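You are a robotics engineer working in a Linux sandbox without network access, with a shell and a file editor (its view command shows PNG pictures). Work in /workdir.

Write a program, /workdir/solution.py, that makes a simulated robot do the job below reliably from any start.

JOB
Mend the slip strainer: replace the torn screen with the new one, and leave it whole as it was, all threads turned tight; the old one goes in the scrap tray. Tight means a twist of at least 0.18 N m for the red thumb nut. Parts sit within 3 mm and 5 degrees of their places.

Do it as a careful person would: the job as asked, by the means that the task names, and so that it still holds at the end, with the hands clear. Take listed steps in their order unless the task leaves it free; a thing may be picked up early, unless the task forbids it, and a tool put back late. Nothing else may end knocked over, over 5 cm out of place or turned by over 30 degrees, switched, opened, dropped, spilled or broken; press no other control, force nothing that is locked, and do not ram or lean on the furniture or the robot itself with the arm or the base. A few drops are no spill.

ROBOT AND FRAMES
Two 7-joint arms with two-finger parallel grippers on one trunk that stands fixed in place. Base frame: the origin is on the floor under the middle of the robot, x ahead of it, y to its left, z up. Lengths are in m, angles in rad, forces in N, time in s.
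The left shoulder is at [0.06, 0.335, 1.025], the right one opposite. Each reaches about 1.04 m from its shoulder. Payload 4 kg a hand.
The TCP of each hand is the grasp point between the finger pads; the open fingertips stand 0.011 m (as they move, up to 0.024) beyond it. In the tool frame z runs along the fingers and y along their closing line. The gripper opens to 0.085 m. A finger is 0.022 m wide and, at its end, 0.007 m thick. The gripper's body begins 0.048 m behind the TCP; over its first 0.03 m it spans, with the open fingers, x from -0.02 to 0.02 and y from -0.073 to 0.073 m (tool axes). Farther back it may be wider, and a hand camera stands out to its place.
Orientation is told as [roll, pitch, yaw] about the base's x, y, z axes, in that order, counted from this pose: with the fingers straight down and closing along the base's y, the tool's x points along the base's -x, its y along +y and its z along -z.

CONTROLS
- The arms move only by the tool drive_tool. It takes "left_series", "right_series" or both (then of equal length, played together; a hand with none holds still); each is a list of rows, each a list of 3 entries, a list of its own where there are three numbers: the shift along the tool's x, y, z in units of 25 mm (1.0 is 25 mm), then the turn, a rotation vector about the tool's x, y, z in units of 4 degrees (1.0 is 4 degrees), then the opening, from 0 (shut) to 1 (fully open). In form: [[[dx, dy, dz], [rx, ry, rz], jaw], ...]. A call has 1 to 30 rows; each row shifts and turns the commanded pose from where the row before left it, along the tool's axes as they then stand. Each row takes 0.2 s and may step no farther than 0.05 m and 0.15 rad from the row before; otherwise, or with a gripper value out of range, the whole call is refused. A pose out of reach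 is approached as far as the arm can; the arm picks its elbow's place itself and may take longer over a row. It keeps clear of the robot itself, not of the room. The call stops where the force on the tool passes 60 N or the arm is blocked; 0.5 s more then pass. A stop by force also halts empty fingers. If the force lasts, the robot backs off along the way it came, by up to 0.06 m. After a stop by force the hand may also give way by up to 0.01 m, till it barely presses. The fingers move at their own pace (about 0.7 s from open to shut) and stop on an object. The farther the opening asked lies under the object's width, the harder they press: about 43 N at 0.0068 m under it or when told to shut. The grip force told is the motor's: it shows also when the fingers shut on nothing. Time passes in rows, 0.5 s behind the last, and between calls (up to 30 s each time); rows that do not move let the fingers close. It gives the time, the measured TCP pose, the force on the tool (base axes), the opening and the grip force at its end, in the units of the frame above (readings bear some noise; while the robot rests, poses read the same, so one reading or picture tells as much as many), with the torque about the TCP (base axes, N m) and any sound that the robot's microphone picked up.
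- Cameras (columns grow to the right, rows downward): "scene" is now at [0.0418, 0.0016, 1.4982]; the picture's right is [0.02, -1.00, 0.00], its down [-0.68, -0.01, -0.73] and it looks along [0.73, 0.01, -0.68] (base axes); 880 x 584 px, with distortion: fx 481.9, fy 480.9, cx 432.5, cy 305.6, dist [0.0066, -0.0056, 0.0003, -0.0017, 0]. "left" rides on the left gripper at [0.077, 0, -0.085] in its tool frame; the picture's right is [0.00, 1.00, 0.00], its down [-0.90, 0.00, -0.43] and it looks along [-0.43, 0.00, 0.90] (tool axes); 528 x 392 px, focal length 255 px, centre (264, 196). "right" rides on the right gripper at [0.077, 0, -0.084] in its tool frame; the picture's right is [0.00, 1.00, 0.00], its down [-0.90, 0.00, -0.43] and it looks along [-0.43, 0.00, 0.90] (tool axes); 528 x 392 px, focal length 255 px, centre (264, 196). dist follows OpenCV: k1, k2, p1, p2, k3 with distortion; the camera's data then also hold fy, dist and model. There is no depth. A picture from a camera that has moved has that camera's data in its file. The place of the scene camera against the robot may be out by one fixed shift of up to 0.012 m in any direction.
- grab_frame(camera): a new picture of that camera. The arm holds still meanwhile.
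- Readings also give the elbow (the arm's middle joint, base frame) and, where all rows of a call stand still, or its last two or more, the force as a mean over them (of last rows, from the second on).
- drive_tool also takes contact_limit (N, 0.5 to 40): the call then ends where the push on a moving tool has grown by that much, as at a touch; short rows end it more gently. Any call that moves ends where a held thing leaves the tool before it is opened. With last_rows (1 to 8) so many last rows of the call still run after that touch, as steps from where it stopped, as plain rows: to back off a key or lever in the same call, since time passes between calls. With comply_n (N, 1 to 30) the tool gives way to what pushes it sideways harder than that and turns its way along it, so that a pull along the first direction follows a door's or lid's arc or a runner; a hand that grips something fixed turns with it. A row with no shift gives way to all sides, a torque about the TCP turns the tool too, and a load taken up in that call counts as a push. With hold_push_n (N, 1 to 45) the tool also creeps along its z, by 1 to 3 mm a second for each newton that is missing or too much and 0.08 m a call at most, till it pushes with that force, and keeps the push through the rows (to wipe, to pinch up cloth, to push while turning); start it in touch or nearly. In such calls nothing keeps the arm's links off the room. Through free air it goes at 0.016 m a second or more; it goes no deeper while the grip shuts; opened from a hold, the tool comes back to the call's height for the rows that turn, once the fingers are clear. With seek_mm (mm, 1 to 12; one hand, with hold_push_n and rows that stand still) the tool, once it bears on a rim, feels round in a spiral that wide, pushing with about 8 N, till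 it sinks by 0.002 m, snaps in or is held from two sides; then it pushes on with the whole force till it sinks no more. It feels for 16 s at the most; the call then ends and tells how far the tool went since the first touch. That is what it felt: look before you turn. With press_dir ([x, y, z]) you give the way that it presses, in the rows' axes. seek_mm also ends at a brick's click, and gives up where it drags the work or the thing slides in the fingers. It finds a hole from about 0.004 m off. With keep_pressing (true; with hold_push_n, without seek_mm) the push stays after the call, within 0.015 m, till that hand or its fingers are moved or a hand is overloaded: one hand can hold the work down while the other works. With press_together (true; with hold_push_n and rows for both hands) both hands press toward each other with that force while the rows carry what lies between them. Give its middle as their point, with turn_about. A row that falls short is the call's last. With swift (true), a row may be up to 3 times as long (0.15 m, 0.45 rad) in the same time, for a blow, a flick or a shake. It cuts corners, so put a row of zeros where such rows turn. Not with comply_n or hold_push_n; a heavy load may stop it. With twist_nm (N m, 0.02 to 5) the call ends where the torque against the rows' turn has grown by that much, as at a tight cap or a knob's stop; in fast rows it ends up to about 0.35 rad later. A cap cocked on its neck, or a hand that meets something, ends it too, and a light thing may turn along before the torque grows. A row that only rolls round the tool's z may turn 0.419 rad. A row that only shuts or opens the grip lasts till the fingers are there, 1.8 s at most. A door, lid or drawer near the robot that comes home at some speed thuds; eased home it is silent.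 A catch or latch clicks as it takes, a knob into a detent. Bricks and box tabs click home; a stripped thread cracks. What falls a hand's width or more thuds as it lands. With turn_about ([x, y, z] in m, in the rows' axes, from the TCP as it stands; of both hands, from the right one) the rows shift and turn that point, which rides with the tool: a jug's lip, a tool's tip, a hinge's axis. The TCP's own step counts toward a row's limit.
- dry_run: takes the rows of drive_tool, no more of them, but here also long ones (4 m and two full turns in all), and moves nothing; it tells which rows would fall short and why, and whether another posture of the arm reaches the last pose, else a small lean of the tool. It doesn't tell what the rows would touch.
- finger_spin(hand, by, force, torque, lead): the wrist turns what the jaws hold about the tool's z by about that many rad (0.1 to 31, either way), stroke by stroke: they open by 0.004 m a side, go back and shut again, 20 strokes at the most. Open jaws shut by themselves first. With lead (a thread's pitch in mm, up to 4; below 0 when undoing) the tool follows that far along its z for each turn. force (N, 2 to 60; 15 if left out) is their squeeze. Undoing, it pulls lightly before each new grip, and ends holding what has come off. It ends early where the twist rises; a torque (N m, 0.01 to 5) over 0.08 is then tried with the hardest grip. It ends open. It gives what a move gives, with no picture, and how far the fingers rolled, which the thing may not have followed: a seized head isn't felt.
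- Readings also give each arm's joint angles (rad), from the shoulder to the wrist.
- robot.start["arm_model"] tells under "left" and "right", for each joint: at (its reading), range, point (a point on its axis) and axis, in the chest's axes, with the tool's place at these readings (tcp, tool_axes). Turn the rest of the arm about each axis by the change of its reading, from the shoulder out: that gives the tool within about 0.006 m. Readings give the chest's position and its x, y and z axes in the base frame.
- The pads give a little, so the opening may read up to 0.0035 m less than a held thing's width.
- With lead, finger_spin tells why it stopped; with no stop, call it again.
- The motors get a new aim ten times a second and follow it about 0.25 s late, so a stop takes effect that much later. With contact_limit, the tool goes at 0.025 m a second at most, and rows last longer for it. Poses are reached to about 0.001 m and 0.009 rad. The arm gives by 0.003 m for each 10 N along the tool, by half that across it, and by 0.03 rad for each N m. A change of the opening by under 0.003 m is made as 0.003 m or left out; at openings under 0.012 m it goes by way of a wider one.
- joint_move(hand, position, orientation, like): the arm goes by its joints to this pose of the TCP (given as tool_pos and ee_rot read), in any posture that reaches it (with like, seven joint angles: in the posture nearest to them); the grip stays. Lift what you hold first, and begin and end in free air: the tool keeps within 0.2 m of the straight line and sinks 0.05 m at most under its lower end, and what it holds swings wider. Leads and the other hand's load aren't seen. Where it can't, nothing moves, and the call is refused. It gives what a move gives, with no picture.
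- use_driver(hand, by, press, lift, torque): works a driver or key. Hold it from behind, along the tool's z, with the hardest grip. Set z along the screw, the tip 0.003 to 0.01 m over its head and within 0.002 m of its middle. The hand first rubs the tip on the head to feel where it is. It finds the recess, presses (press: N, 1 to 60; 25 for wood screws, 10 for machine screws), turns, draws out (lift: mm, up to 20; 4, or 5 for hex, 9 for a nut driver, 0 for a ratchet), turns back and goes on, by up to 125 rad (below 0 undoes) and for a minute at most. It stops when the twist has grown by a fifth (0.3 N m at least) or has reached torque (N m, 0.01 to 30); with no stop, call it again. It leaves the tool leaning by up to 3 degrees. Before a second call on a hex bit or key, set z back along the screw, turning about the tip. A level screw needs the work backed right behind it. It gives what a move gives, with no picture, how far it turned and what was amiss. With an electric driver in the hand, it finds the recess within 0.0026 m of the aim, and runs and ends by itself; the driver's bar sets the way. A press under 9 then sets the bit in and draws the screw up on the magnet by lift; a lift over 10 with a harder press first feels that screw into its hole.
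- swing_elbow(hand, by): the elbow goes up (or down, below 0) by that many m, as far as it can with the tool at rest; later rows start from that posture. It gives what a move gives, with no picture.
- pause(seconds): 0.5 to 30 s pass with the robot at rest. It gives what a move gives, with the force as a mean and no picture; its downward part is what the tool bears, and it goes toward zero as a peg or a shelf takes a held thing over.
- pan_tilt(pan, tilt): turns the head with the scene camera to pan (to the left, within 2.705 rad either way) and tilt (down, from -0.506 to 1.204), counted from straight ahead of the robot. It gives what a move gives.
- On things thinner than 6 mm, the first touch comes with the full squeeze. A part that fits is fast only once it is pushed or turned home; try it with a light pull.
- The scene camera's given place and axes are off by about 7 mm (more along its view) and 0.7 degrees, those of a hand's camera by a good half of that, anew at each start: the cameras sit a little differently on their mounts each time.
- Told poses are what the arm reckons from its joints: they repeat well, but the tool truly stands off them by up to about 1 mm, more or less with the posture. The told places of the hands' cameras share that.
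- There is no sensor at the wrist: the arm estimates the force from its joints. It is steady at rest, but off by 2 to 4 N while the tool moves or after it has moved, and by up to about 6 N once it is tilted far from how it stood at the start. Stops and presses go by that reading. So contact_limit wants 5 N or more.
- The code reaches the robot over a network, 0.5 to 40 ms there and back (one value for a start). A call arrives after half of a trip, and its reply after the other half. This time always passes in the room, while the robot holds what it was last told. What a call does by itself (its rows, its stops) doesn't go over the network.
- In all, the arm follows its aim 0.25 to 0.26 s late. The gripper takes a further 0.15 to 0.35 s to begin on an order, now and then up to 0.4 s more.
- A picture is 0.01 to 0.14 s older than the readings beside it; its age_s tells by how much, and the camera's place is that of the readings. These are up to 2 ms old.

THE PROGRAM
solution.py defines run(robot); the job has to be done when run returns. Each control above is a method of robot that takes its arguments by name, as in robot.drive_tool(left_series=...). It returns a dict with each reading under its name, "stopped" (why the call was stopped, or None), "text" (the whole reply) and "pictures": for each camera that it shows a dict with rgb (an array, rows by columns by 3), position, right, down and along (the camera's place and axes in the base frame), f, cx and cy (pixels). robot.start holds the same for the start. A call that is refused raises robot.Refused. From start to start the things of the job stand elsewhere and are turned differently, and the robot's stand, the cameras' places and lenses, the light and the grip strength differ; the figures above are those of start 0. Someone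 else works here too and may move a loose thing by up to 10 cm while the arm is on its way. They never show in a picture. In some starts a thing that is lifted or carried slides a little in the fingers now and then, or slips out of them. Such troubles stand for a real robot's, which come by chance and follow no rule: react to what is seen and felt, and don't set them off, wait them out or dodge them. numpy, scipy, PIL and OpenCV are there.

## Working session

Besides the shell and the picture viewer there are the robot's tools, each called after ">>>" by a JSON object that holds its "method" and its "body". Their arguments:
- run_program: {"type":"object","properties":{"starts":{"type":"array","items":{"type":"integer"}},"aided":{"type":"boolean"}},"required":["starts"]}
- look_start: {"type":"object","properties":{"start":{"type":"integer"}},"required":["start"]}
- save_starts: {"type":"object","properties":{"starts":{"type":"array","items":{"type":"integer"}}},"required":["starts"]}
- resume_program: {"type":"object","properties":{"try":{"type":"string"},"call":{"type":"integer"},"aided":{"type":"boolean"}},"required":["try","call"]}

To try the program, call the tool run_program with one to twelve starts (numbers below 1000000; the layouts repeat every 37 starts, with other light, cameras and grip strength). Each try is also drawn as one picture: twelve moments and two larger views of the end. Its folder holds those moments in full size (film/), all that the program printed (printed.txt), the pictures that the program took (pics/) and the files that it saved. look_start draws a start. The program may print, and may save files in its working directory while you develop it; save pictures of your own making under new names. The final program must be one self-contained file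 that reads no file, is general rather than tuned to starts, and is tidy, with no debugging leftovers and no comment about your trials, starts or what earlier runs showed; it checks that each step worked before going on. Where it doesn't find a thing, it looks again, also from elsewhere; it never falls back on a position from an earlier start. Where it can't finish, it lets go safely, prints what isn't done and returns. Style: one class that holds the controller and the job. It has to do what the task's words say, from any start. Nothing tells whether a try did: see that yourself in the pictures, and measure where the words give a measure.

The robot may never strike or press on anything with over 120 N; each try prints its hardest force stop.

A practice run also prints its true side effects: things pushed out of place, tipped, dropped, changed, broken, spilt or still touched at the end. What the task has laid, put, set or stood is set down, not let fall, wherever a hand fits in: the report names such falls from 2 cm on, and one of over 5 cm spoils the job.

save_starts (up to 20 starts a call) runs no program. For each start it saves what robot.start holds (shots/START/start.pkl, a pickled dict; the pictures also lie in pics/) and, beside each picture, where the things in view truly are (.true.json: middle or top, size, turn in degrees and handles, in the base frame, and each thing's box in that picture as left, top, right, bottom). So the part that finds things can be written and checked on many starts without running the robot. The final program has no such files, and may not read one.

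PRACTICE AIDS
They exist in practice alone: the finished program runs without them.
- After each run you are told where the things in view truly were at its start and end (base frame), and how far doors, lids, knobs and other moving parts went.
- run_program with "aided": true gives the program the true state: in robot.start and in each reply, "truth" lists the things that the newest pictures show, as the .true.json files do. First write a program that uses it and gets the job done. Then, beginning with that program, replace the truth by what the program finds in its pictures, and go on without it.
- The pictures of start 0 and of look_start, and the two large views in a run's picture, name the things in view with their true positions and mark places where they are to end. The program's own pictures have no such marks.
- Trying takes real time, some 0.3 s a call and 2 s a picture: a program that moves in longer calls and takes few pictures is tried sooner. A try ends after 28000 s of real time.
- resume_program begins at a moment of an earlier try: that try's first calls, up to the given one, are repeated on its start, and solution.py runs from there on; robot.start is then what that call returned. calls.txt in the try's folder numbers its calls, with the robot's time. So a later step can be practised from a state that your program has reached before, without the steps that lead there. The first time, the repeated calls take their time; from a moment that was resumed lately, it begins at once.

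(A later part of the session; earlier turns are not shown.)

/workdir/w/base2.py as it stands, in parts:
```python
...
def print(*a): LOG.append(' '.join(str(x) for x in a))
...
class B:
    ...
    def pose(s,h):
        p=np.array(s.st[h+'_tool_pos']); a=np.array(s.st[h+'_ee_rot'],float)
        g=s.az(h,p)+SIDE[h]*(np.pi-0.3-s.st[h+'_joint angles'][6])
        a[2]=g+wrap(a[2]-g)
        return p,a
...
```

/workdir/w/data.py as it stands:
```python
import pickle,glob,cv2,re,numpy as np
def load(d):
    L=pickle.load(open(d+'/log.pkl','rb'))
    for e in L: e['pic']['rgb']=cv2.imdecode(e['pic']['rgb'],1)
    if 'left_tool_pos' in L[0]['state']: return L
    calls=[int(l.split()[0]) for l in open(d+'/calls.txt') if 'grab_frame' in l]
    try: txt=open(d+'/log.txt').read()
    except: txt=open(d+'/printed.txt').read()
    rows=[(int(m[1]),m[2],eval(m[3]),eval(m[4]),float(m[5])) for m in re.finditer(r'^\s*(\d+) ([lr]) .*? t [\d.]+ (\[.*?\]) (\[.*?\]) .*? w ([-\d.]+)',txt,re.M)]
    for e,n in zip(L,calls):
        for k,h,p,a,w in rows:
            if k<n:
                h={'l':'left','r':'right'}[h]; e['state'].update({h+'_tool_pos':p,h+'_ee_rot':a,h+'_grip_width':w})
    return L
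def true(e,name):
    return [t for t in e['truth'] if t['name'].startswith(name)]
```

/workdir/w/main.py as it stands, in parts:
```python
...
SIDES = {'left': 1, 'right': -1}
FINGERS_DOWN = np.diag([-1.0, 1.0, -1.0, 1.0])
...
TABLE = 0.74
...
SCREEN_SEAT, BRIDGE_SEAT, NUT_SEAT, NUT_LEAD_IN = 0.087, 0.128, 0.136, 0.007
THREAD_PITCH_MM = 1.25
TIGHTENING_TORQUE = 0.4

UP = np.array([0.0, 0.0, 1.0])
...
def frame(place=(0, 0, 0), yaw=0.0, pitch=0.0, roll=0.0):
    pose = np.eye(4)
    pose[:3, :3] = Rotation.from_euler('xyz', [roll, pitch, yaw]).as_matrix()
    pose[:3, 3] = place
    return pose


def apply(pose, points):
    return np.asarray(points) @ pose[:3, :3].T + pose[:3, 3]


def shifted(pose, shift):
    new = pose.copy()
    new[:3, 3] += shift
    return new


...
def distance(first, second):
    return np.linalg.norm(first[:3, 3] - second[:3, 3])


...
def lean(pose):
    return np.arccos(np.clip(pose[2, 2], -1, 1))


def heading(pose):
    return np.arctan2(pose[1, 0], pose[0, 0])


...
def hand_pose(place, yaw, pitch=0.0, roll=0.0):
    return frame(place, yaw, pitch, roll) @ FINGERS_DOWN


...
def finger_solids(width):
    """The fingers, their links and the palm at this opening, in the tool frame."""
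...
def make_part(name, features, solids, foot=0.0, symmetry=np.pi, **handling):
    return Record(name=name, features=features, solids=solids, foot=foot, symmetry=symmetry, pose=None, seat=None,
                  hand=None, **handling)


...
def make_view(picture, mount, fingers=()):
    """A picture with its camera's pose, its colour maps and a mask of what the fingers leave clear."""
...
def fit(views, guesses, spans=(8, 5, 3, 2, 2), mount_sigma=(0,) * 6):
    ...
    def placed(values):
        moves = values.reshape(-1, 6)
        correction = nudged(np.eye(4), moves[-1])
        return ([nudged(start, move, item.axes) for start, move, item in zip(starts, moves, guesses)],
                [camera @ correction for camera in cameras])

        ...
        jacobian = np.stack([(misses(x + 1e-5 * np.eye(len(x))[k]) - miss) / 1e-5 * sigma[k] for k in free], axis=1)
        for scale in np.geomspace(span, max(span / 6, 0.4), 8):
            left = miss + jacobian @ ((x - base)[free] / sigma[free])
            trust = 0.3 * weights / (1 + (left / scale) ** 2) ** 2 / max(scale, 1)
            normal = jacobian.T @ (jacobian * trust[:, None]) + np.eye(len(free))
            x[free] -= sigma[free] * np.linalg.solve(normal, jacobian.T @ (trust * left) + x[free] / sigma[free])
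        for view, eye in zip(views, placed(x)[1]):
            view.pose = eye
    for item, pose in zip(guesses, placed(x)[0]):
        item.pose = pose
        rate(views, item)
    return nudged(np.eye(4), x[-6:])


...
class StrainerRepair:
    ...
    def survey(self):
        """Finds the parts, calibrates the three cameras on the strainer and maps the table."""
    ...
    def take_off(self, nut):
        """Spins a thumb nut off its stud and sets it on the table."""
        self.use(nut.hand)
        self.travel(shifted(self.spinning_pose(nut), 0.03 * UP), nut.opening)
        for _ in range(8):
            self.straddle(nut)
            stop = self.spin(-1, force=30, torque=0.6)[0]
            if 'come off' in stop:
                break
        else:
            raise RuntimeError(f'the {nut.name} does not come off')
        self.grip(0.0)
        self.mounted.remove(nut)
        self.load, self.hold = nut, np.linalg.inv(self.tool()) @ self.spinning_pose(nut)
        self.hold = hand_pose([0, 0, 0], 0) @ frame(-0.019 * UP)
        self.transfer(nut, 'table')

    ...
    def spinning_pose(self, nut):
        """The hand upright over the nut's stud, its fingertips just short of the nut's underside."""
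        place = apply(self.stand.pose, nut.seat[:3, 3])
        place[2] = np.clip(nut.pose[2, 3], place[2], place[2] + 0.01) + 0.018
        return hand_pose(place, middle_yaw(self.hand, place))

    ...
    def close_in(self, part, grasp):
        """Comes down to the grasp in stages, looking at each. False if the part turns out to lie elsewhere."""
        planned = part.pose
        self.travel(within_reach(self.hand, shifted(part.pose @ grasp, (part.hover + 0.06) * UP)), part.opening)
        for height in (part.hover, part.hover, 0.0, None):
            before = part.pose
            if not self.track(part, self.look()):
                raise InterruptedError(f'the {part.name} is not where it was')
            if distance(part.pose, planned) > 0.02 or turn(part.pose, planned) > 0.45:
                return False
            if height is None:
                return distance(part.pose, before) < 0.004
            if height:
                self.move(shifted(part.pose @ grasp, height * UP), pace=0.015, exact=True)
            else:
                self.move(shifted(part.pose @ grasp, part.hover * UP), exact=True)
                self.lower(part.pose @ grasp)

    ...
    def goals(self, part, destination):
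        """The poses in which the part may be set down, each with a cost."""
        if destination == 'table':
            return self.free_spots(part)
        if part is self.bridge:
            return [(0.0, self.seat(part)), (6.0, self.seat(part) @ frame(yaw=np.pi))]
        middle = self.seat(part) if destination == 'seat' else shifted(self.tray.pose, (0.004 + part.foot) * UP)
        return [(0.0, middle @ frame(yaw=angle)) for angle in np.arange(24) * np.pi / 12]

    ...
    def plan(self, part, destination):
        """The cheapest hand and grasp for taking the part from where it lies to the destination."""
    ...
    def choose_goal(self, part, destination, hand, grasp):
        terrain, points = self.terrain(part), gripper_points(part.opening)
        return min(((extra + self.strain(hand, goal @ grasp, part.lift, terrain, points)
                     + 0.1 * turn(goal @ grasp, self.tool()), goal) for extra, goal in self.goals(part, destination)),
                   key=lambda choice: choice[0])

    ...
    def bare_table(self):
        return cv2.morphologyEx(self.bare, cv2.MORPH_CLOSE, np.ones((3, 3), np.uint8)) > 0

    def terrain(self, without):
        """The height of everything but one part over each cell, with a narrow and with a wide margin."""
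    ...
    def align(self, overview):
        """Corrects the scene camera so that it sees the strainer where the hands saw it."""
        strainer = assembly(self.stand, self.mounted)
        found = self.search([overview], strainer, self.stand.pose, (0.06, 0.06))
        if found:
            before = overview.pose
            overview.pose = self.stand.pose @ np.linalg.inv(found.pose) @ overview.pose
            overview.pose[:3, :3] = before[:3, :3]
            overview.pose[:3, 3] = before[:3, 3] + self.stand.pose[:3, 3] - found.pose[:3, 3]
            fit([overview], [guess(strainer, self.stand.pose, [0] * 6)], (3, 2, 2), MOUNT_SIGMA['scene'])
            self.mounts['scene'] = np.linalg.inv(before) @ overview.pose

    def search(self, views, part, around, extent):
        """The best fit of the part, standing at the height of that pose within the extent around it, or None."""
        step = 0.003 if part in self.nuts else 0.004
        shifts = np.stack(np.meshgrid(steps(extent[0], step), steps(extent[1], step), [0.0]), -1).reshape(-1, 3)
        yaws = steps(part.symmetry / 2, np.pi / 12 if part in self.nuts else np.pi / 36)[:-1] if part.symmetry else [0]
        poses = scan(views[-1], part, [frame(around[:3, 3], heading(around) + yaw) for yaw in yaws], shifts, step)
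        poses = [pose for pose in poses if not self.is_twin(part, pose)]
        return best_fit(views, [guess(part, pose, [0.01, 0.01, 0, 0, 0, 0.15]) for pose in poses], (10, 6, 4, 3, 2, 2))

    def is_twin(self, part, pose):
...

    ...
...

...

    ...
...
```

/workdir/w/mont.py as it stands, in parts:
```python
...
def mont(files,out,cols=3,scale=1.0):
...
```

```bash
        return part in self.nuts and any(distance(nut.pose, pose) < 0.02 for nut in self.nuts if nut is not part)

    def move_stand(self, pose):
        """Takes over a new pose of the stand for it and for what is mounted on it."""
        for part in self.mounted:
            part.pose = pose @ (part.seat if part.pose is None else np.linalg.inv(self.stand.pose) @ part.pose)
        self.stand.pose = pose

    def track_stand(self, views):
        """Refines the stand's pose, and seeks it further off if these views speak against it."""
        found = guess(self.stand, self.stand.pose, [0.002, 0.002, 0, 0, 0, 0.01])
        fit(views, [found], (6, 4, 3, 2, 2))
        if found.agreement < 0.85:
            other = self.search(views[-1:], self.stand, self.stand.pose, (0.13, 0.13))
            if other and other.merit > 1.3 * found.merit:
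                found = other
        if found.good:
            self.move_stand(found.pose)
        return found.good

    def track(self, part, view):
        """Finds the part in a view, at or near where it was. Returns whether it is there."""
        if part is self.stand:
            return self.track_stand([view])
        if part in self.mounted:
            self.track_stand([view])
        resting = part.pose[2, 3] < TABLE + part.foot + 0.003 and lean(part.pose) < 0.06
        if resting:
            level = frame([*part.pose[:2, 3], TABLE + part.foot], heading(part.pose))
            rivals = [best_fit([view], [guess(part, level, [0.005, 0.005, 0, 0, 0, 0.1])], (8, 5, 3, 2, 2)),
                      self.search([view], part, level, (0.13, 0.13))]
        else:
            rivals = [best_fit([view], [guess(part, part.pose, [0.003, 0.003, 0.002, 0.02, 0.02, 0.05])], (8, 5, 3, 2, 2))]
        found = max((rival for rival in rivals if rival), key=lambda rival: rival.merit, default=None)
        if found:
            part.pose = found.pose
        return found is not None

    def look_at(self, part, height=0.24):
        """Takes a hand's view of a part from above and tracks the part in it."""
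        place = np.array([*part.pose[:2, 3], TABLE + height])
        self.use(min(SIDES, key=lambda hand: np.linalg.norm(place - shoulder(hand)) - 0.05 * (hand == self.hand)))
        pose = hand_pose(place, azimuth(self.hand, place) + np.pi, 0.4)
        self.travel(within_reach(self.hand, shifted(pose, -0.07 * pose[:3, 0]), 0.715), FULL_OPENING)
        view = self.look()
        self.chart(view)
        return self.track(part, view)

    def find(self, part):
        """Looks for a part from above where it was last, then all over the table."""
        if part.pose is not None:
            if self.look_at(part):
                return
            part.pose = frame([*part.pose[:2, 3], TABLE + part.foot], heading(part.pose))
            if self.look_at(part):
                return
        self.park()
        found = self.search([self.look('scene')], part, frame([0.7, 0, TABLE + part.foot]), (0.26, 0.55))
        places = [found.pose[:2, 3]] if found else []
        for x, y in places + [(x, y) for y in (0.3, 0.08, -0.14, -0.36) for x in (0.62, 0.8)]:
            part.pose = frame([x, y, TABLE + part.foot])
            if self.look_at(part):
                return
        raise RuntimeError(f'the {part.name} is nowhere to be seen')

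    def watch_load(self):
        """Measures how the held part lies in the fingers now, and returns the view."""
        part, tool = self.load, self.tool()
        view = self.look()
        sigma = [0.005, 0.001, 0.005, 0.03, 0.15, 0.3 if part in self.nuts else 0.05]
        expected = tool @ self.hold
        pads = tool @ frame([0, 0, 0.012])
        swings = [pads @ frame(pitch=angle) @ np.linalg.inv(pads) @ expected for angle in steps(0.8, 0.08)]
        slides = np.stack(np.meshgrid(steps(0.015, 0.003), [0.0], steps(0.015, 0.003)), -1).reshape(-1, 3)
        poses = [expected] + scan(view, part, swings, slides @ tool[:3, :3].T, 0.002)
        found = best_fit([view], [guess(part, pose, sigma, tool[:3, :3]) for pose in poses], (14, 10, 7, 5, 3, 2, 2))
        if found:
            self.hold = np.linalg.inv(tool) @ found.pose
        part.pose = tool @ self.hold
        return view

    # Moving

    def call(self, control, **arguments):
        reply = getattr(self.robot, control)(**arguments)
        self.state.update(reply)
        return reply

    def tool(self):
        roll, pitch, yaw = self.state[f'{self.hand}_ee_rot']
        return hand_pose(self.state[f'{self.hand}_tool_pos'], yaw, pitch, roll)

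    def width(self):
        return max(self.state[f'{self.hand}_grip_width'], 0.0)

    def rest(self):
        return [[0, 0, 0], [0, 0, 0], min(self.opening[self.hand] / FULL_OPENING, 1.0)]

    def use(self, hand):
        """Makes this the working hand; the other one waits out of the way."""
        if self.hand not in (None, hand):
            self.park()
        self.hand = hand

    def park(self):
        side = SIDES[self.hand]
        self.travel(hand_pose([0.33, 0.47 * side, 1.1], 1.2 * side))

    def drive(self, rows, **options):
        """Plays the rows and returns why they stopped early, if they did. Notices the loss of a held part."""
        stop = None
        for first in range(0, len(rows), 30):
            stop = self.call('drive_tool', **{f'{self.hand}_series': rows[first:first + 30]}, **options)['stopped']
            if self.load and self.width() < self.load.width[0]:
                part, self.load = self.load, None
                part.pose = self.tool() @ self.hold
                raise InterruptedError(f'the {part.name} slipped out of the fingers')
            if stop:
                break
        return stop

    def grip(self, opening):
        self.opening[self.hand] = opening
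        self.drive([self.rest()] * 5)

    def path(self, start, goal, pace, unwind):
        """Poses along the straight way to the goal. With unwind, the wrist goes round the way its range allows."""
        hand = self.hand
        wound = SIDES[hand] * self.state[f'{hand}_joint angles'][6]
        first = hand_angles(start, middle_yaw(hand, start[:3, 3]) - wound)
        last = hand_angles(goal, middle_yaw(hand, goal[:3, 3]) if unwind else first[0])
        count = int(np.ceil(max(distance(start, goal) / pace, np.linalg.norm(last - first) / min(5 * pace, 0.13), 1)))
        return [within_reach(hand, hand_pose(start[:3, 3] + (goal - start)[:3, 3] * k, *(first + (last - first) * k)))
                for k in np.arange(1, count + 1) / count]

    def move(self, goal, pace=0.025, unwind=False, exact=False, **options):
        """Moves straight to the goal, by pace a row. With options it returns the stop; else it makes sure to arrive."""
        goal = within_reach(self.hand, goal)
        for attempt in range(4):
            poses = [self.tool()] + self.path(self.tool(), goal, pace, unwind and not attempt)
            shifts = [np.linalg.inv(before) @ after for before, after in zip(poses, poses[1:])]
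            rows = [[(shift[:3, 3] / 0.025).tolist(), (Rotation.from_matrix(shift[:3, :3]).as_rotvec() / np.radians(4)).tolist(),
                     self.rest()[2]] for shift in shifts]
            if options:
                return self.drive(rows, **options)
            stop = self.drive(rows + [self.rest()] * 2)
            if stop and 'left the tool' not in stop:
                raise InterruptedError(f'the {self.hand} hand was stopped on its way')
            miss, twist = distance(self.tool(), goal), turn(self.tool(), goal)
            if (miss < 0.0007 and twist < 0.006) or (miss < 0.004 and twist < 0.03 and (attempt or not exact)):
                return None
        raise InterruptedError(f'the {self.hand} hand does not reach its goal')

    def lower(self, goal, strict=True):
        """Goes down to the goal gently. At a touch it stops and, if strict, backs off and gives the attempt up."""
        start = self.tool()
        if distance(start, goal) > 0.002 and self.move(goal, pace=0.005, contact_limit=8):
            if distance(self.tool(), goal) > 0.003:
                if not strict:
                    return
                self.move(start, pace=0.01)
                raise InterruptedError(f'the {self.hand} hand met something on its way down')
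        self.move(goal, exact=True)

    def travel(self, goal, opening=None):
        """Goes up, across and down to the goal, high enough for the hand and its load to clear everything."""
        start = self.tool()
        points = gripper_points(max(opening or 0, self.width()))
        if self.load:
            points = np.vstack([points, apply(self.hold, self.body_points(self.load))])
        heights = self.terrain(self.load)[1] if self.bare.any() else np.full(self.bare.shape, TABLE + 0.16)
        level = max(start[2, 3], goal[2, 3])
        for pose in [start] + self.path(start, goal, 0.02, True):
            placed = apply(pose, points)
            level = max(level, pose[2, 3] + (heights[cell_of(placed)] - placed[:, 2]).max() + 0.012)
        if level > start[2, 3] + 0.003:
            self.move(shifted(start, (level - start[2, 3]) * UP), pace=0.015)
        if opening is not None:
            self.opening[self.hand] = opening
        self.move(shifted(goal, (level - goal[2, 3]) * UP), unwind=True)
        if level > goal[2, 3] + 0.003:
            if self.load:
                self.watch_load()
            self.move(goal, pace=0.015)


def run(robot):
    StrainerRepair(robot).run()
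E
wc -l w/main.py
```

```text
1147 w/main.py
```

```bash
cd /workdir && cat > w/ed.py <<'E'
def edit(*pairs,f='w/main.py'):
    s=open(f).read()
    for a,b in zip(pairs[::2],pairs[1::2]):
        assert s.count(a)==1,(s.count(a),a)
        s=s.replace(a,b)
    open(f,'w').write(s)
def between(a,b,new,f='w/main.py'):
    s=open(f).read(); assert s.count(a)==1,(s.count(a),a)
    i=s.index(a); j=s.index(b,i+len(a)); open(f,'w').write(s[:i]+new+s[j:])
E
python3 - <<'E'
import sys; sys.path.insert(0,'w')
from ed import *
edit('''        self.load, self.hold = nut, np.linalg.inv(self.tool()) @ self.spinning_pose(nut)
        self.hold = hand_pose([0, 0, 0], 0) @ frame(-0.019 * UP)
''','''        self.load, self.hold = nut, FINGERS_DOWN @ frame(-0.019 * UP)
''','''            overview.pose = self.stand.pose @ np.linalg.inv(found.pose) @ overview.pose
            overview.pose[:3, :3] = before[:3, :3]
            overview.pose[:3, 3] = before[:3, 3] + self.stand.pose[:3, 3] - found.pose[:3, 3]
''','''            overview.pose = shifted(before, (self.stand.pose - found.pose)[:3, 3])
''','''    for item, pose in zip(guesses, placed(x)[0]):
        item.pose = pose
''','''    for item, pose in zip(guesses, placed(x)[0]):
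        item.pose = pose if item.part.symmetry else pose @ frame(yaw=-heading(np.linalg.inv(item.pose) @ pose))
''','for height in (part.hover, part.hover, 0.0, None):','for height in (part.hover, 0.0, None):',
"        step = 0.003 if part in self.nuts else 0.004\n","        step = np.clip(4 * distance(views[-1].pose, around) / views[-1].focal[0], 0.003, 0.007)\n",
'''        resting = part.pose[2, 3] < TABLE + part.foot + 0.003 and lean(part.pose) < 0.06
        if resting:
            level = frame([*part.pose[:2, 3], TABLE + part.foot], heading(part.pose))
''','''        level = self.standing(part, part.pose[:2, 3], heading(part.pose))
        if distance(part.pose, level) < 0.004 and lean(part.pose) < 0.1:
''','''    def is_twin(''','''    def standing(self, part, place, yaw=0.0):
        """The part's pose when it stands upright at that place, on the table or on the tray's floor."""
        in_tray = part is not self.tray and np.abs(apply(np.linalg.inv(self.tray.pose), [*place, TABLE])).max() < 0.08
        return frame([*place, TABLE + TRAY_FLOOR * in_tray + part.foot], yaw)

    def is_twin(''',"THREAD_PITCH_MM = 1.25\n","TRAY_FLOOR = 0.004\nTHREAD_PITCH_MM = 1.25\n","(0.004 + part.foot) * UP","(TRAY_FLOOR + part.foot) * UP",
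"part.pose = frame([*part.pose[:2, 3], TABLE + part.foot], heading(part.pose))","part.pose = self.standing(part, part.pose[:2, 3], heading(part.pose))",
"part.pose = frame([x, y, TABLE + part.foot])","part.pose = self.standing(part, (x, y))",
"    return Record(name=name, features=features,","    return Record(name=name, features=features,")
E
cat > w/t10.py <<'E'
import sys,time,glob; sys.path.insert(0,'w')
from data import *; from mont import mont; import main as M; from main import *
np.set_printoptions(suppress=True,precision=3)
class Off(StrainerRepair):
    def move(s,*a,**k): pass
    def travel(s,*a,**k): pass
    def call(s,*a,**k): pass
    def look(s,camera=None):
        c=camera or s.hand; e=s.Q[c].pop(0); s.state.update(e['state'])
        return make_view(e['pic'],s.mounts[c],[apply(s.tool(),x) for x in finger_solids(s.width())] if c in SIDES else ())
    def find(s,part): print('FIND',part.name); part.pose=frame(true(s.L[0],part.name[:3])[0]['centre'])
def mapim(j):
    h=j.terrain(None)[0]-TABLE; im=cv2.applyColorMap(np.clip(h/0.28*255,0,255).astype(np.uint8),cv2.COLORMAP_JET); im[(h<=0)&j.bare_table()]=(90,140,90); im[(h<=0)&~j.bare_table()]=60
    return cv2.resize(im[::-1,::-1][10:150,50:250],None,fx=2.3,fy=2.3,interpolation=cv2.INTER_NEAREST)
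if __name__=='__main__':
  ims=[]
  for d in sorted(glob.glob('runs/006_*')):
    L=load(d); j=Off(Record(start={})); j.L=L; j.Q={c:[e for e in L if e['cam']==c and e['tag'] in('cal','scene')] for c in('left','right','scene')}
    t=time.time()
    try: j.survey()
    except RuntimeError as e: print(d,e); continue
    def err(p,n):
        t=[t for e in L for t in true(e,n)][0]; return np.round((p.pose[:2,3]-t.get('centre',t.get('top'))[:2])*1000,1).tolist()
    out=[d[-7:],'%.0fs'%(time.time()-t),'stand',err(j.stand,'str'),'new',err(j.new,'new'),'tray',err(j.tray,'mend'),'|']; t=time.time()
    for part,dest in [(j.nuts[0],'table'),(j.nuts[1],'table'),(j.bridge,'table'),(j.torn,'tray'),(j.new,'seat'),(j.bridge,'seat'),(j.nuts[1],'seat'),(j.nuts[0],'seat')]:
        if part in j.nuts and dest=='table': c,h,g=0,part.hand,part.grasps[0]
        else: c,h,g=j.plan(part,dest)
        if h is None: out.append('NONE '+part.name); continue
        j.hand=h; c2,goal=j.choose_goal(part,dest,h,g); part.pose=goal
        out.append('%s%.1f/%.2f'%(h[0],c or c2,lean(g@FINGERS_DOWN)))
        if part in j.mounted: j.mounted.remove(part)
        if dest=='seat': j.mounted.append(part)
        if part is j.torn: ims.append(mapim(j))
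    print(*out,'%.0fs'%(time.time()-t))
  mont(ims,'w/a.png',4,1)
E
python3 w/t10.py
```

```text
_start1 25s stand [-0.2, 0.3] new [-6.7, -1.1] tray [-3.8, 0.7] | l0.9/0.00 l2.0/0.00 l4.7/0.00 r1.2/0.00 l2.2/0.30 l1.2/0.00 l0.4/0.00 l0.2/0.00 1s
start14 25s stand [0.8, -0.0] new [-1.6, -1.9] tray [-2.8, 2.5] | r2.7/0.00 l1.2/0.00 l10.3/0.45 r1.0/0.00 l2.5/0.30 l5.7/0.45 l1.9/0.30 r0.9/0.00 1s
start16 25s stand [-1.1, 0.5] new [-3.5, -0.1] tray [-2.0, 1.0] | l2.1/0.00 l1.5/0.00 l5.9/0.00 l0.6/0.00 l0.0/0.00 l1.6/0.00 l0.2/0.00 l0.2/0.00 1s
start20 24s stand [0.7, -0.2] new [-2.9, -0.8] tray [-2.6, -0.0] | l2.2/0.00 l1.7/0.00 l6.6/0.00 l0.9/0.00 l3.0/0.45 l2.0/0.00 l0.4/0.00 l0.4/0.00 1s
start21 25s stand [-0.8, 0.6] new [-1.3, 0.1] tray [-2.6, 1.3] | r1.4/0.00 l1.3/0.00 r7.2/0.25 r0.8/0.00 l1.2/0.00 r3.9/0.25 l2.5/0.30 r0.8/0.00 1s
start26 25s stand [-0.4, 0.5] new [-1.0, 1.3] tray [-1.6, 2.3] | l0.9/0.00 l2.1/0.00 l5.0/0.00 l1.9/0.00 l0.0/0.00 l1.7/0.00 l0.7/0.00 l0.9/0.00 1s
_start3 24s stand [1.2, -0.6] new [-1.9, -0.9] tray [-0.2, 1.2] | l1.1/0.00 r1.6/0.00 r7.3/0.25 r0.6/0.00 l2.2/0.30 r3.9/0.25 r0.3/0.00 l2.3/0.00 1s
start30 25s stand [-0.7, 0.4] new [1.9, 2.1] tray [-1.3, 0.8] | r2.4/0.00 l2.1/0.00 l7.7/0.25 r1.3/0.00 l3.5/0.45 l3.6/0.25 l0.2/0.00 r0.8/0.00 1s
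start31 23s stand [0.2, -0.7] new [1.1, 0.3] tray [0.5, -0.3] | l1.2/0.00 r2.4/0.00 r9.3/0.45 r1.1/0.00 l2.2/0.30 r5.0/0.45 r0.5/0.00 l2.4/0.30 1s
start32 26s stand [0.5, 0.1] new [3.3, -0.6] tray [3.0, 2.0] | l1.0/0.00 r2.6/0.00 l4.9/0.00 r1.0/0.00 r0.3/0.00 l1.6/0.00 r0.7/0.00 l0.7/0.00 1s
start34 26s stand [1.8, 0.5] new [3.0, 1.7] tray [3.2, 1.6] | r1.2/0.00 r3.0/0.00 r7.7/0.25 r0.5/0.00 l1.2/0.00 l3.2/0.25 r0.7/0.00 r0.2/0.00 1s
_start7 26s stand [0.7, -0.6] new [0.2, -0.5] tray [0.3, -1.0] | l2.1/0.00 r2.8/0.00 l7.5/0.00 r1.0/0.00 l0.7/0.00 l1.6/0.00 r1.2/0.00 l1.0/0.00 1s
```

View /workdir/w/a.png

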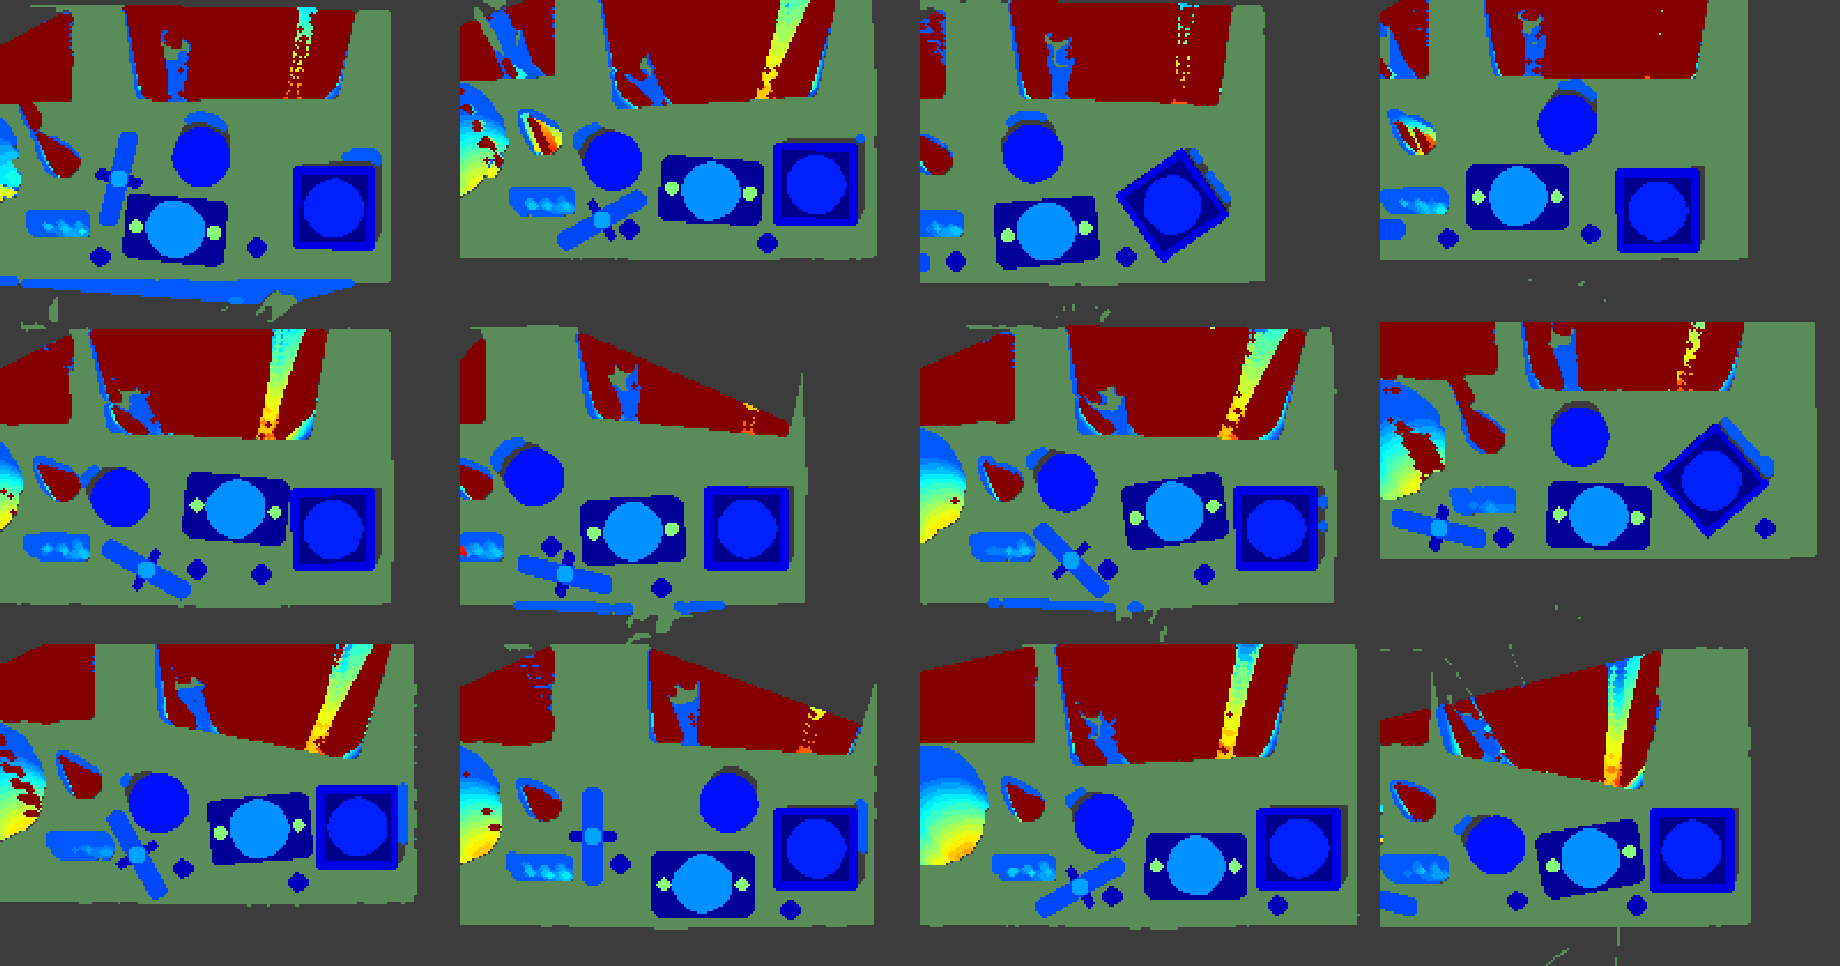

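```bash
cd /workdir; wc w/main.py; sed -n 1,330p w/main.py
```

```text
 1149  6630 57298 w/main.py
"""Mends the slip strainer: thumb nuts and brush bridge off, torn screen into the scrap tray, new screen in,
bridge and nuts back on. Parts are found by fitting their outlines to the camera pictures; every grasp is
planned against the arms' reach and a height map of the table, and every step is checked by eye or by feel."""
from types import SimpleNamespace as Record

import cv2
import numpy as np
from scipy.spatial.transform import Rotation

# The robot
SIDES = {'left': 1, 'right': -1}
FINGERS_DOWN = np.diag([-1.0, 1.0, -1.0, 1.0])
FULL_OPENING = 0.085
WRIST_TO_TCP = 0.3095
EASY_REACH, FULL_REACH = 0.70, 0.731
MOUNT_SIGMA = {'left': [0.003, 0.003, 0.008, 0.007, 0.007, 0.007], 'right': [0.003, 0.003, 0.008, 0.007, 0.007, 0.007],
               'scene': [0.009, 0.009, 0.014, 0.013, 0.013, 0.013]}

# The table and its map
TABLE = 0.74
TABLE_CHROMA = np.array([-0.24, -0.17])
CELL = 0.005
CELLS = np.stack(np.meshgrid(np.arange(0.3, 1.15, CELL), np.arange(-0.65, 0.75, CELL), indexing='ij'), -1)
LOWEST_STRANGER, TALLEST_STRANGER = 0.06, 0.28

# The strainer; heights count from the table
STUD_SPAN = 0.085
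SCREEN_SEAT, BRIDGE_SEAT, NUT_SEAT, NUT_LEAD_IN = 0.087, 0.128, 0.136, 0.007
TRAY_FLOOR = 0.004
THREAD_PITCH_MM = 1.25
TIGHTENING_TORQUE = 0.4

UP = np.array([0.0, 0.0, 1.0])
HOPELESS = 30.0


# Geometry

def frame(place=(0, 0, 0), yaw=0.0, pitch=0.0, roll=0.0):
    pose = np.eye(4)
    pose[:3, :3] = Rotation.from_euler('xyz', [roll, pitch, yaw]).as_matrix()
    pose[:3, 3] = place
    return pose


def apply(pose, points):
    return np.asarray(points) @ pose[:3, :3].T + pose[:3, 3]


def shifted(pose, shift):
    new = pose.copy()
    new[:3, 3] += shift
    return new


def nudged(pose, step, axes=np.eye(3)):
    """The pose shifted by step[:3] and turned about its own origin by step[3:], in the given axes."""
    new = shifted(pose, axes @ step[:3])
    new[:3, :3] = Rotation.from_rotvec(axes @ step[3:]).as_matrix() @ pose[:3, :3]
    return new


def distance(first, second):
    return np.linalg.norm(first[:3, 3] - second[:3, 3])


def turn(first, second):
    return np.arccos(np.clip((np.trace(first[:3, :3].T @ second[:3, :3]) - 1) / 2, -1, 1))


def lean(pose):
    return np.arccos(np.clip(pose[2, 2], -1, 1))


def heading(pose):
    return np.arctan2(pose[1, 0], pose[0, 0])


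def wrap(angle):
    return (angle + np.pi) % (2 * np.pi) - np.pi


def ramp(value, zero, one):
    return np.clip((value - zero) / (one - zero), 0, 1)


def steps(limit, step):
    return np.arange(-round(limit / step), round(limit / step) + 1) * step


def circle(radius, z, sides=48, x=0.0, phase=0.0):
    angle = np.arange(sides) * 2 * np.pi / sides + phase
    return np.c_[x + radius * np.cos(angle), radius * np.sin(angle), np.full(sides, z)]


def rectangle(length, width, corner, z):
    arc = circle(corner, z, 24, phase=np.pi / 24)
    return arc + np.sign(arc) * [length / 2 - corner, width / 2 - corner, 0]


def prism(outline, bottom):
    return np.vstack([outline, outline * [1, 1, 0] + bottom * UP])


def block(*sections):
    """The corners of a solid between two level rectangles, each given as (x from, x to, y from, y to, z)."""
    return np.array([(x, y, z) for x0, x1, y0, y1, z in sections for x in (x0, x1) for y in (y0, y1)])


# The arm and the gripper

def shoulder(hand):
    return np.array([0.06, 0.335 * SIDES[hand], 1.025])


def azimuth(hand, place):
    return np.arctan2(*(np.asarray(place) - shoulder(hand))[1::-1])


def hand_pose(place, yaw, pitch=0.0, roll=0.0):
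    return frame(place, yaw, pitch, roll) @ FINGERS_DOWN


def wrist_offset(hand, tool):
    return tool[:3, 3] - WRIST_TO_TCP * tool[:3, 2] - shoulder(hand)


def middle_yaw(hand, place):
    """The hand's yaw over that place with the last joint in the middle of its range."""
    return azimuth(hand, place) + SIDES[hand] * (np.pi - 0.3)


def hand_angles(tool, near_yaw):
    """Yaw, pitch and roll of a hand pose, the yaw within half a turn of near_yaw."""
    roll, pitch, yaw = Rotation.from_matrix((tool @ FINGERS_DOWN)[:3, :3]).as_euler('xyz')
    return np.array([near_yaw + wrap(yaw - near_yaw), pitch, roll])


def within_reach(hand, tool, reach=FULL_REACH):
    """The pose, drawn level toward the shoulder as far as the arm needs."""
    offset = wrist_offset(hand, tool)
    allowed = np.sqrt(max(reach ** 2 - offset[2] ** 2, 0.01))
    return shifted(tool, offset * [1, 1, 0] * min(allowed / np.linalg.norm(offset[:2]) - 1, 0))


def finger_tip(width):
    """How far the fingertips stand beyond the TCP at this opening."""
    return np.sqrt(0.0568 ** 2 - (width / 2 - 0.0054) ** 2) - 0.0325


def finger_solids(width):
    """The fingers, their links and the palm at this opening, in the tool frame."""
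    half, tip = width / 2, finger_tip(width)
    finger = [block((-0.011, 0.011, half, half + 0.008, tip), (-0.011, 0.011, half, half + 0.008, tip - 0.038)),
              block((-0.011, 0.011, half + 0.004, half + 0.013, tip - 0.018),
                    (-0.014, 0.014, half + 0.002, half + 0.027, tip - 0.047)),
              block((-0.02, 0.02, half + 0.001, half + 0.013, tip - 0.045), (-0.02, 0.02, 0.007, 0.02, -0.085)),
              block((-0.014, 0.014, half + 0.012, half + 0.03, tip - 0.044), (-0.014, 0.014, 0.045, 0.073, -0.092))]
    palm = block((-0.038, 0.038, -0.045, 0.045, -0.08), (-0.038, 0.038, -0.045, 0.045, -0.085))
    return finger + [solid * [1, -1, 1] for solid in finger] + [palm]


def gripper_points(width):
    """Points throughout the gripper, its camera and the wrist, in the tool frame."""
    camera = block((0.05, 0.105, -0.025, 0.025, -0.072), (0.04, 0.115, -0.025, 0.025, -0.125))
    wrist = block((-0.045, 0.045, -0.045, 0.045, -0.13), (-0.045, 0.075, -0.05, 0.05, -0.22))
    mix = np.array([[1, 0], [2 / 3, 1 / 3], [1 / 3, 2 / 3], [0, 1]])
    return np.vstack([np.kron(mix, np.kron(mix, mix)) @ solid for solid in finger_solids(width) + [camera, wrist]])


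# The parts. A part's features are outlines to look for: the silhouette of a 'solid' or what shows through a
# 'hole', with the colour on its inner side (None for any edge). Its grasps are tool poses in its own frame.

def feature(kind, colour, *loops):
    return Record(kind=kind, colour=colour, loops=loops)


def make_part(name, features, solids, foot=0.0, symmetry=np.pi, **handling):
    return Record(name=name, features=features, solids=solids, foot=foot, symmetry=symmetry, pose=None, seat=None,
                  hand=None, **handling)


def pinch(point, yaw, pitch, depth):
    """The grasp whose pads, leaning by pitch, reach that deep below the point."""
    tool = hand_pose(point, yaw, pitch)
    along = (depth - 0.011 * abs(np.sin(pitch))) / np.cos(pitch)
    return shifted(tool, (along - 0.0235) * tool[:3, 2])


def make_stand():
    plate = rectangle(0.2088, 0.1291, 0.0129, 0.0067)
    posts = [prism(circle(0.008, 0.142, 8, x), 0) for x in (-STUD_SPAN, STUD_SPAN)]
    return make_part('strainer stand', [feature('solid', 'teal', prism(plate, 0))],
                     [prism(plate, 0), prism(circle(0.0575, 0.075, 16), 0)] + posts)


def make_tray():
    rim = rectangle(0.168, 0.168, 0.0092, 0.0274)
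    wall = block((0.08, 0.084, -0.084, 0.084, 0), (0.08, 0.084, -0.084, 0.084, 0.028))
    return make_part('scrap tray', [feature('solid', 'red', rim, rectangle(0.16, 0.16, 0.0092, 0))],
                     [prism(rim * [1, 1, 0.15], 0)] + [apply(frame(yaw=k * np.pi / 2), wall) for k in range(4)],
                     symmetry=np.pi / 2)


def make_screen(name, colour):
    outer, inner = circle(0.0575, 0.02), circle(0.0533, 0.02)
    features = [feature('solid', colour, prism(outer, -0.0113), circle(0.0512, -0.02)),
                feature('hole', colour, inner, circle(0.0488, -0.016)),
                feature('solid', None, outer), feature('solid', 'darker', inner)]
    grasps = [frame(yaw=angle) @ pinch([0.0554, 0, 0.02], yaw, pitch, 0.024) for angle in np.arange(24) * np.pi / 12
              for yaw in (-np.pi / 2, np.pi / 2) for pitch in (0.0, 0.3, 0.45, 0.6, 0.8)]
    return make_part(name, features, [prism(circle(0.0575, 0.02, 24), -0.02)], foot=0.02, symmetry=0.0, grasps=grasps,
                     width=(0.002, 0.009), opening=0.022, lift=0.09, hover=0.038, entry=0.018)


def make_bridge():
    bar = rectangle(0.198, 0.0268, 0.0084, 0)
    knob = np.vstack([prism(circle(0.0124, 0.0226, 24), 0.009), circle(0.0104, 0.0246, 24)])
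    brush = block((-0.005, 0.005, -0.044, 0.044, -0.056), (-0.005, 0.005, -0.044, 0.044, -0.04))
    features = [feature('solid', 'grey', prism(bar, -0.002)), feature('solid', 'black', knob)]
    features += [feature('hole', 'grey', circle(0.0053, 0, 16, x), circle(0.0053, -0.002, 16, x))
                 for x in (-STUD_SPAN, STUD_SPAN)]
    grasps = [pinch([0, 0, -0.003], yaw, pitch, 0.021) for yaw in (0, np.pi) for pitch in (0.0, 0.25, 0.45, 0.6)]
    return make_part('brush bridge', features, [prism(bar, -0.006), knob, brush, brush[:, [1, 0, 2]]], foot=0.056,
                     grasps=grasps, width=(0.022, 0.034), opening=0.047, lift=0.085, hover=0.06, entry=0.034)


def make_nut(name):
    top = circle(0.0148, 0.008, 8)
    features = [feature('solid', 'red', prism(top, -0.0026)), feature('solid', None, top),
                feature('solid', 'darker', circle(0.00415, 0.008, 8))]
    grasps = [pinch([0, 0, 0.002], yaw, pitch, 0.008) for yaw in np.arange(8) * np.pi / 4 for pitch in (0.0, 0.3, 0.55)]
    return make_part(name, features, [prism(top, -0.008)], foot=0.008, symmetry=np.pi / 4, grasps=grasps,
                     width=(0.022, 0.034), opening=0.045, lift=0.02, hover=0.03, entry=0.013)


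def assembly(stand, parts):
    """The stand with these parts on their seats, as one thing to look for."""
    features = stand.features + [feature(item.kind, item.colour, *[apply(part.seat, loop) for loop in item.loops])
                                 for part in parts for item in part.features[:1]]
    return make_part('strainer', features, stand.solids)


# Pictures

def colour_maps(rgb):
    """For each material, how much each pixel looks like it. The table serves as the white balance."""
    image = cv2.GaussianBlur(rgb.astype(np.float32), (0, 0), 0.7)
    log = np.log(image + 8)
    chroma = np.dstack([log[..., 0] - log[..., 1], log[..., 2] - log[..., 1]])
    light = image.max(axis=2)
    cast, level = np.array([0.0, -0.03]), 160.0
    for radius in (0.16, 0.1, 0.06):
        table = (np.linalg.norm(chroma - TABLE_CHROMA - cast, axis=2) < radius) & (light > 70)
        if table.sum() > 2000:
            cast, level = np.median(chroma[table], axis=0) - TABLE_CHROMA, float(np.median(light[table]))
    a, b = np.moveaxis(chroma - cast.astype(np.float32), 2, 0)
    hue, strength, lit = np.degrees(np.arctan2(b, a)), np.hypot(a, b), ramp(light, 15, 30)
    vivid = ramp(strength - 0.2 * ramp(light / level, 0.9, 0.45), 0.33, 0.45)

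    def near(middle, spread):
        return ramp(np.abs((hue - middle + 180) % 360 - 180), spread + 8, spread) * lit

    return {'red': near(-14, 20) * ramp(strength, 0.3, 0.6),
            'green': near(-150, 13) * vivid,
            'yellow': near(-84, 12) * ramp(strength, 0.25, 0.55),
            'teal': near(176, 14) * ramp(strength, 0.12, 0.25),
            'grey': ramp(np.maximum(strength * 0.7, -a - 0.7 * b - 0.03), 0.22, 0.12),
            'black': ramp(light, 70, 40),
            'darker': -1.5 * np.log(image.sum(axis=2) + 20),
            'table': near(-140, 18) * ramp(-a, 0.12, 0.18) * (1 - vivid)}


def make_view(picture, mount, fingers=()):
    """A picture with its camera's pose, its colour maps and a mask of what the fingers leave clear."""
    given = np.eye(4)
    given[:3] = np.c_[picture['right'], picture['down'], picture['along'], picture['position']]
    view = Record(pose=given @ mount, image=picture['rgb'].astype(np.float32), maps=colour_maps(picture['rgb']),
                  focal=np.array([picture['f'], picture.get('fy', picture['f'])]), dist=picture.get('dist'),
                  centre=np.array([picture['cx'], picture['cy']]) - 0.5)
    clear = np.ones(view.image.shape[:2], np.uint8)
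    for corners in fingers:
        cv2.fillConvexPoly(clear, cv2.convexHull(project(view, corners).astype(np.int32)), 0)
    view.clear = cv2.erode(clear, np.ones((5, 5), np.uint8), borderValue=0).astype(np.float32)
    return view


def project(view, points, camera=None):
    camera = view.pose if camera is None else camera
    local = (points - camera[:3, 3]) @ camera[:3, :3]
    plane = np.clip(local[..., :2] / np.maximum(local[..., 2:], 0.005), -8, 8)
    if view.dist is not None:
        k1, k2, p1, p2 = view.dist[:4]
        x, y = np.moveaxis(np.clip(plane, -1.3, 1.3), -1, 0)
        r2 = x * x + y * y
        plane = plane + np.stack([x * r2 * (k1 + k2 * r2) + 2 * p1 * x * y + p2 * (r2 + 2 * x * x),
                                  y * r2 * (k1 + k2 * r2) + 2 * p2 * x * y + p1 * (r2 + 2 * y * y)], -1)
    return plane * view.focal + view.centre


def sample(layer, pixels):
    grid = pixels.astype(np.float32).reshape(len(pixels), -1, 2)
    return cv2.remap(layer, grid, None, cv2.INTER_LINEAR).reshape(pixels.shape[:-1] + layer.shape[2:])


def silhouette(view, pose, corners):
    """Points along the silhouette of a convex solid, in its own frame, and their outward normals in the picture."""
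    pixels = project(view, apply(pose, corners))
    first = cv2.convexHull(pixels.astype(np.float32), returnPoints=False).ravel()
    second = np.roll(first, -1)
    sides = pixels[second] - pixels[first]
    lengths = np.linalg.norm(sides, axis=1) + 1e-9
    ends = np.cumsum(lengths)
    count = int(np.clip(ends[-1] / 2, 16, 300))
    along = (np.arange(count) + 0.5) * ends[-1] / count
    side = np.searchsorted(ends, along)
    rest = ((ends[side] - along) / lengths[side])[:, None]
    points = corners[first[side]] * rest + corners[second[side]] * (1 - rest)
    return points, sides[side][:, ::-1] * [1, -1] / lengths[side, None]


def outline(view, pose, item):
    """Points along a feature's outline and their normals, which point away from the material."""
    if item.kind == 'solid':
        return silhouette(view, pose, np.vstack(item.loops))
    points, normals = [], []
    for loop, other in (item.loops, item.loops[::-1]):
        rim, outward = silhouette(view, pose, loop)
        window = project(view, apply(pose, other)).astype(np.float32)
        shows = [cv2.pointPolygonTest(window, tuple(pixel), False) > 0 for pixel in project(view, apply(pose, rim))]
```

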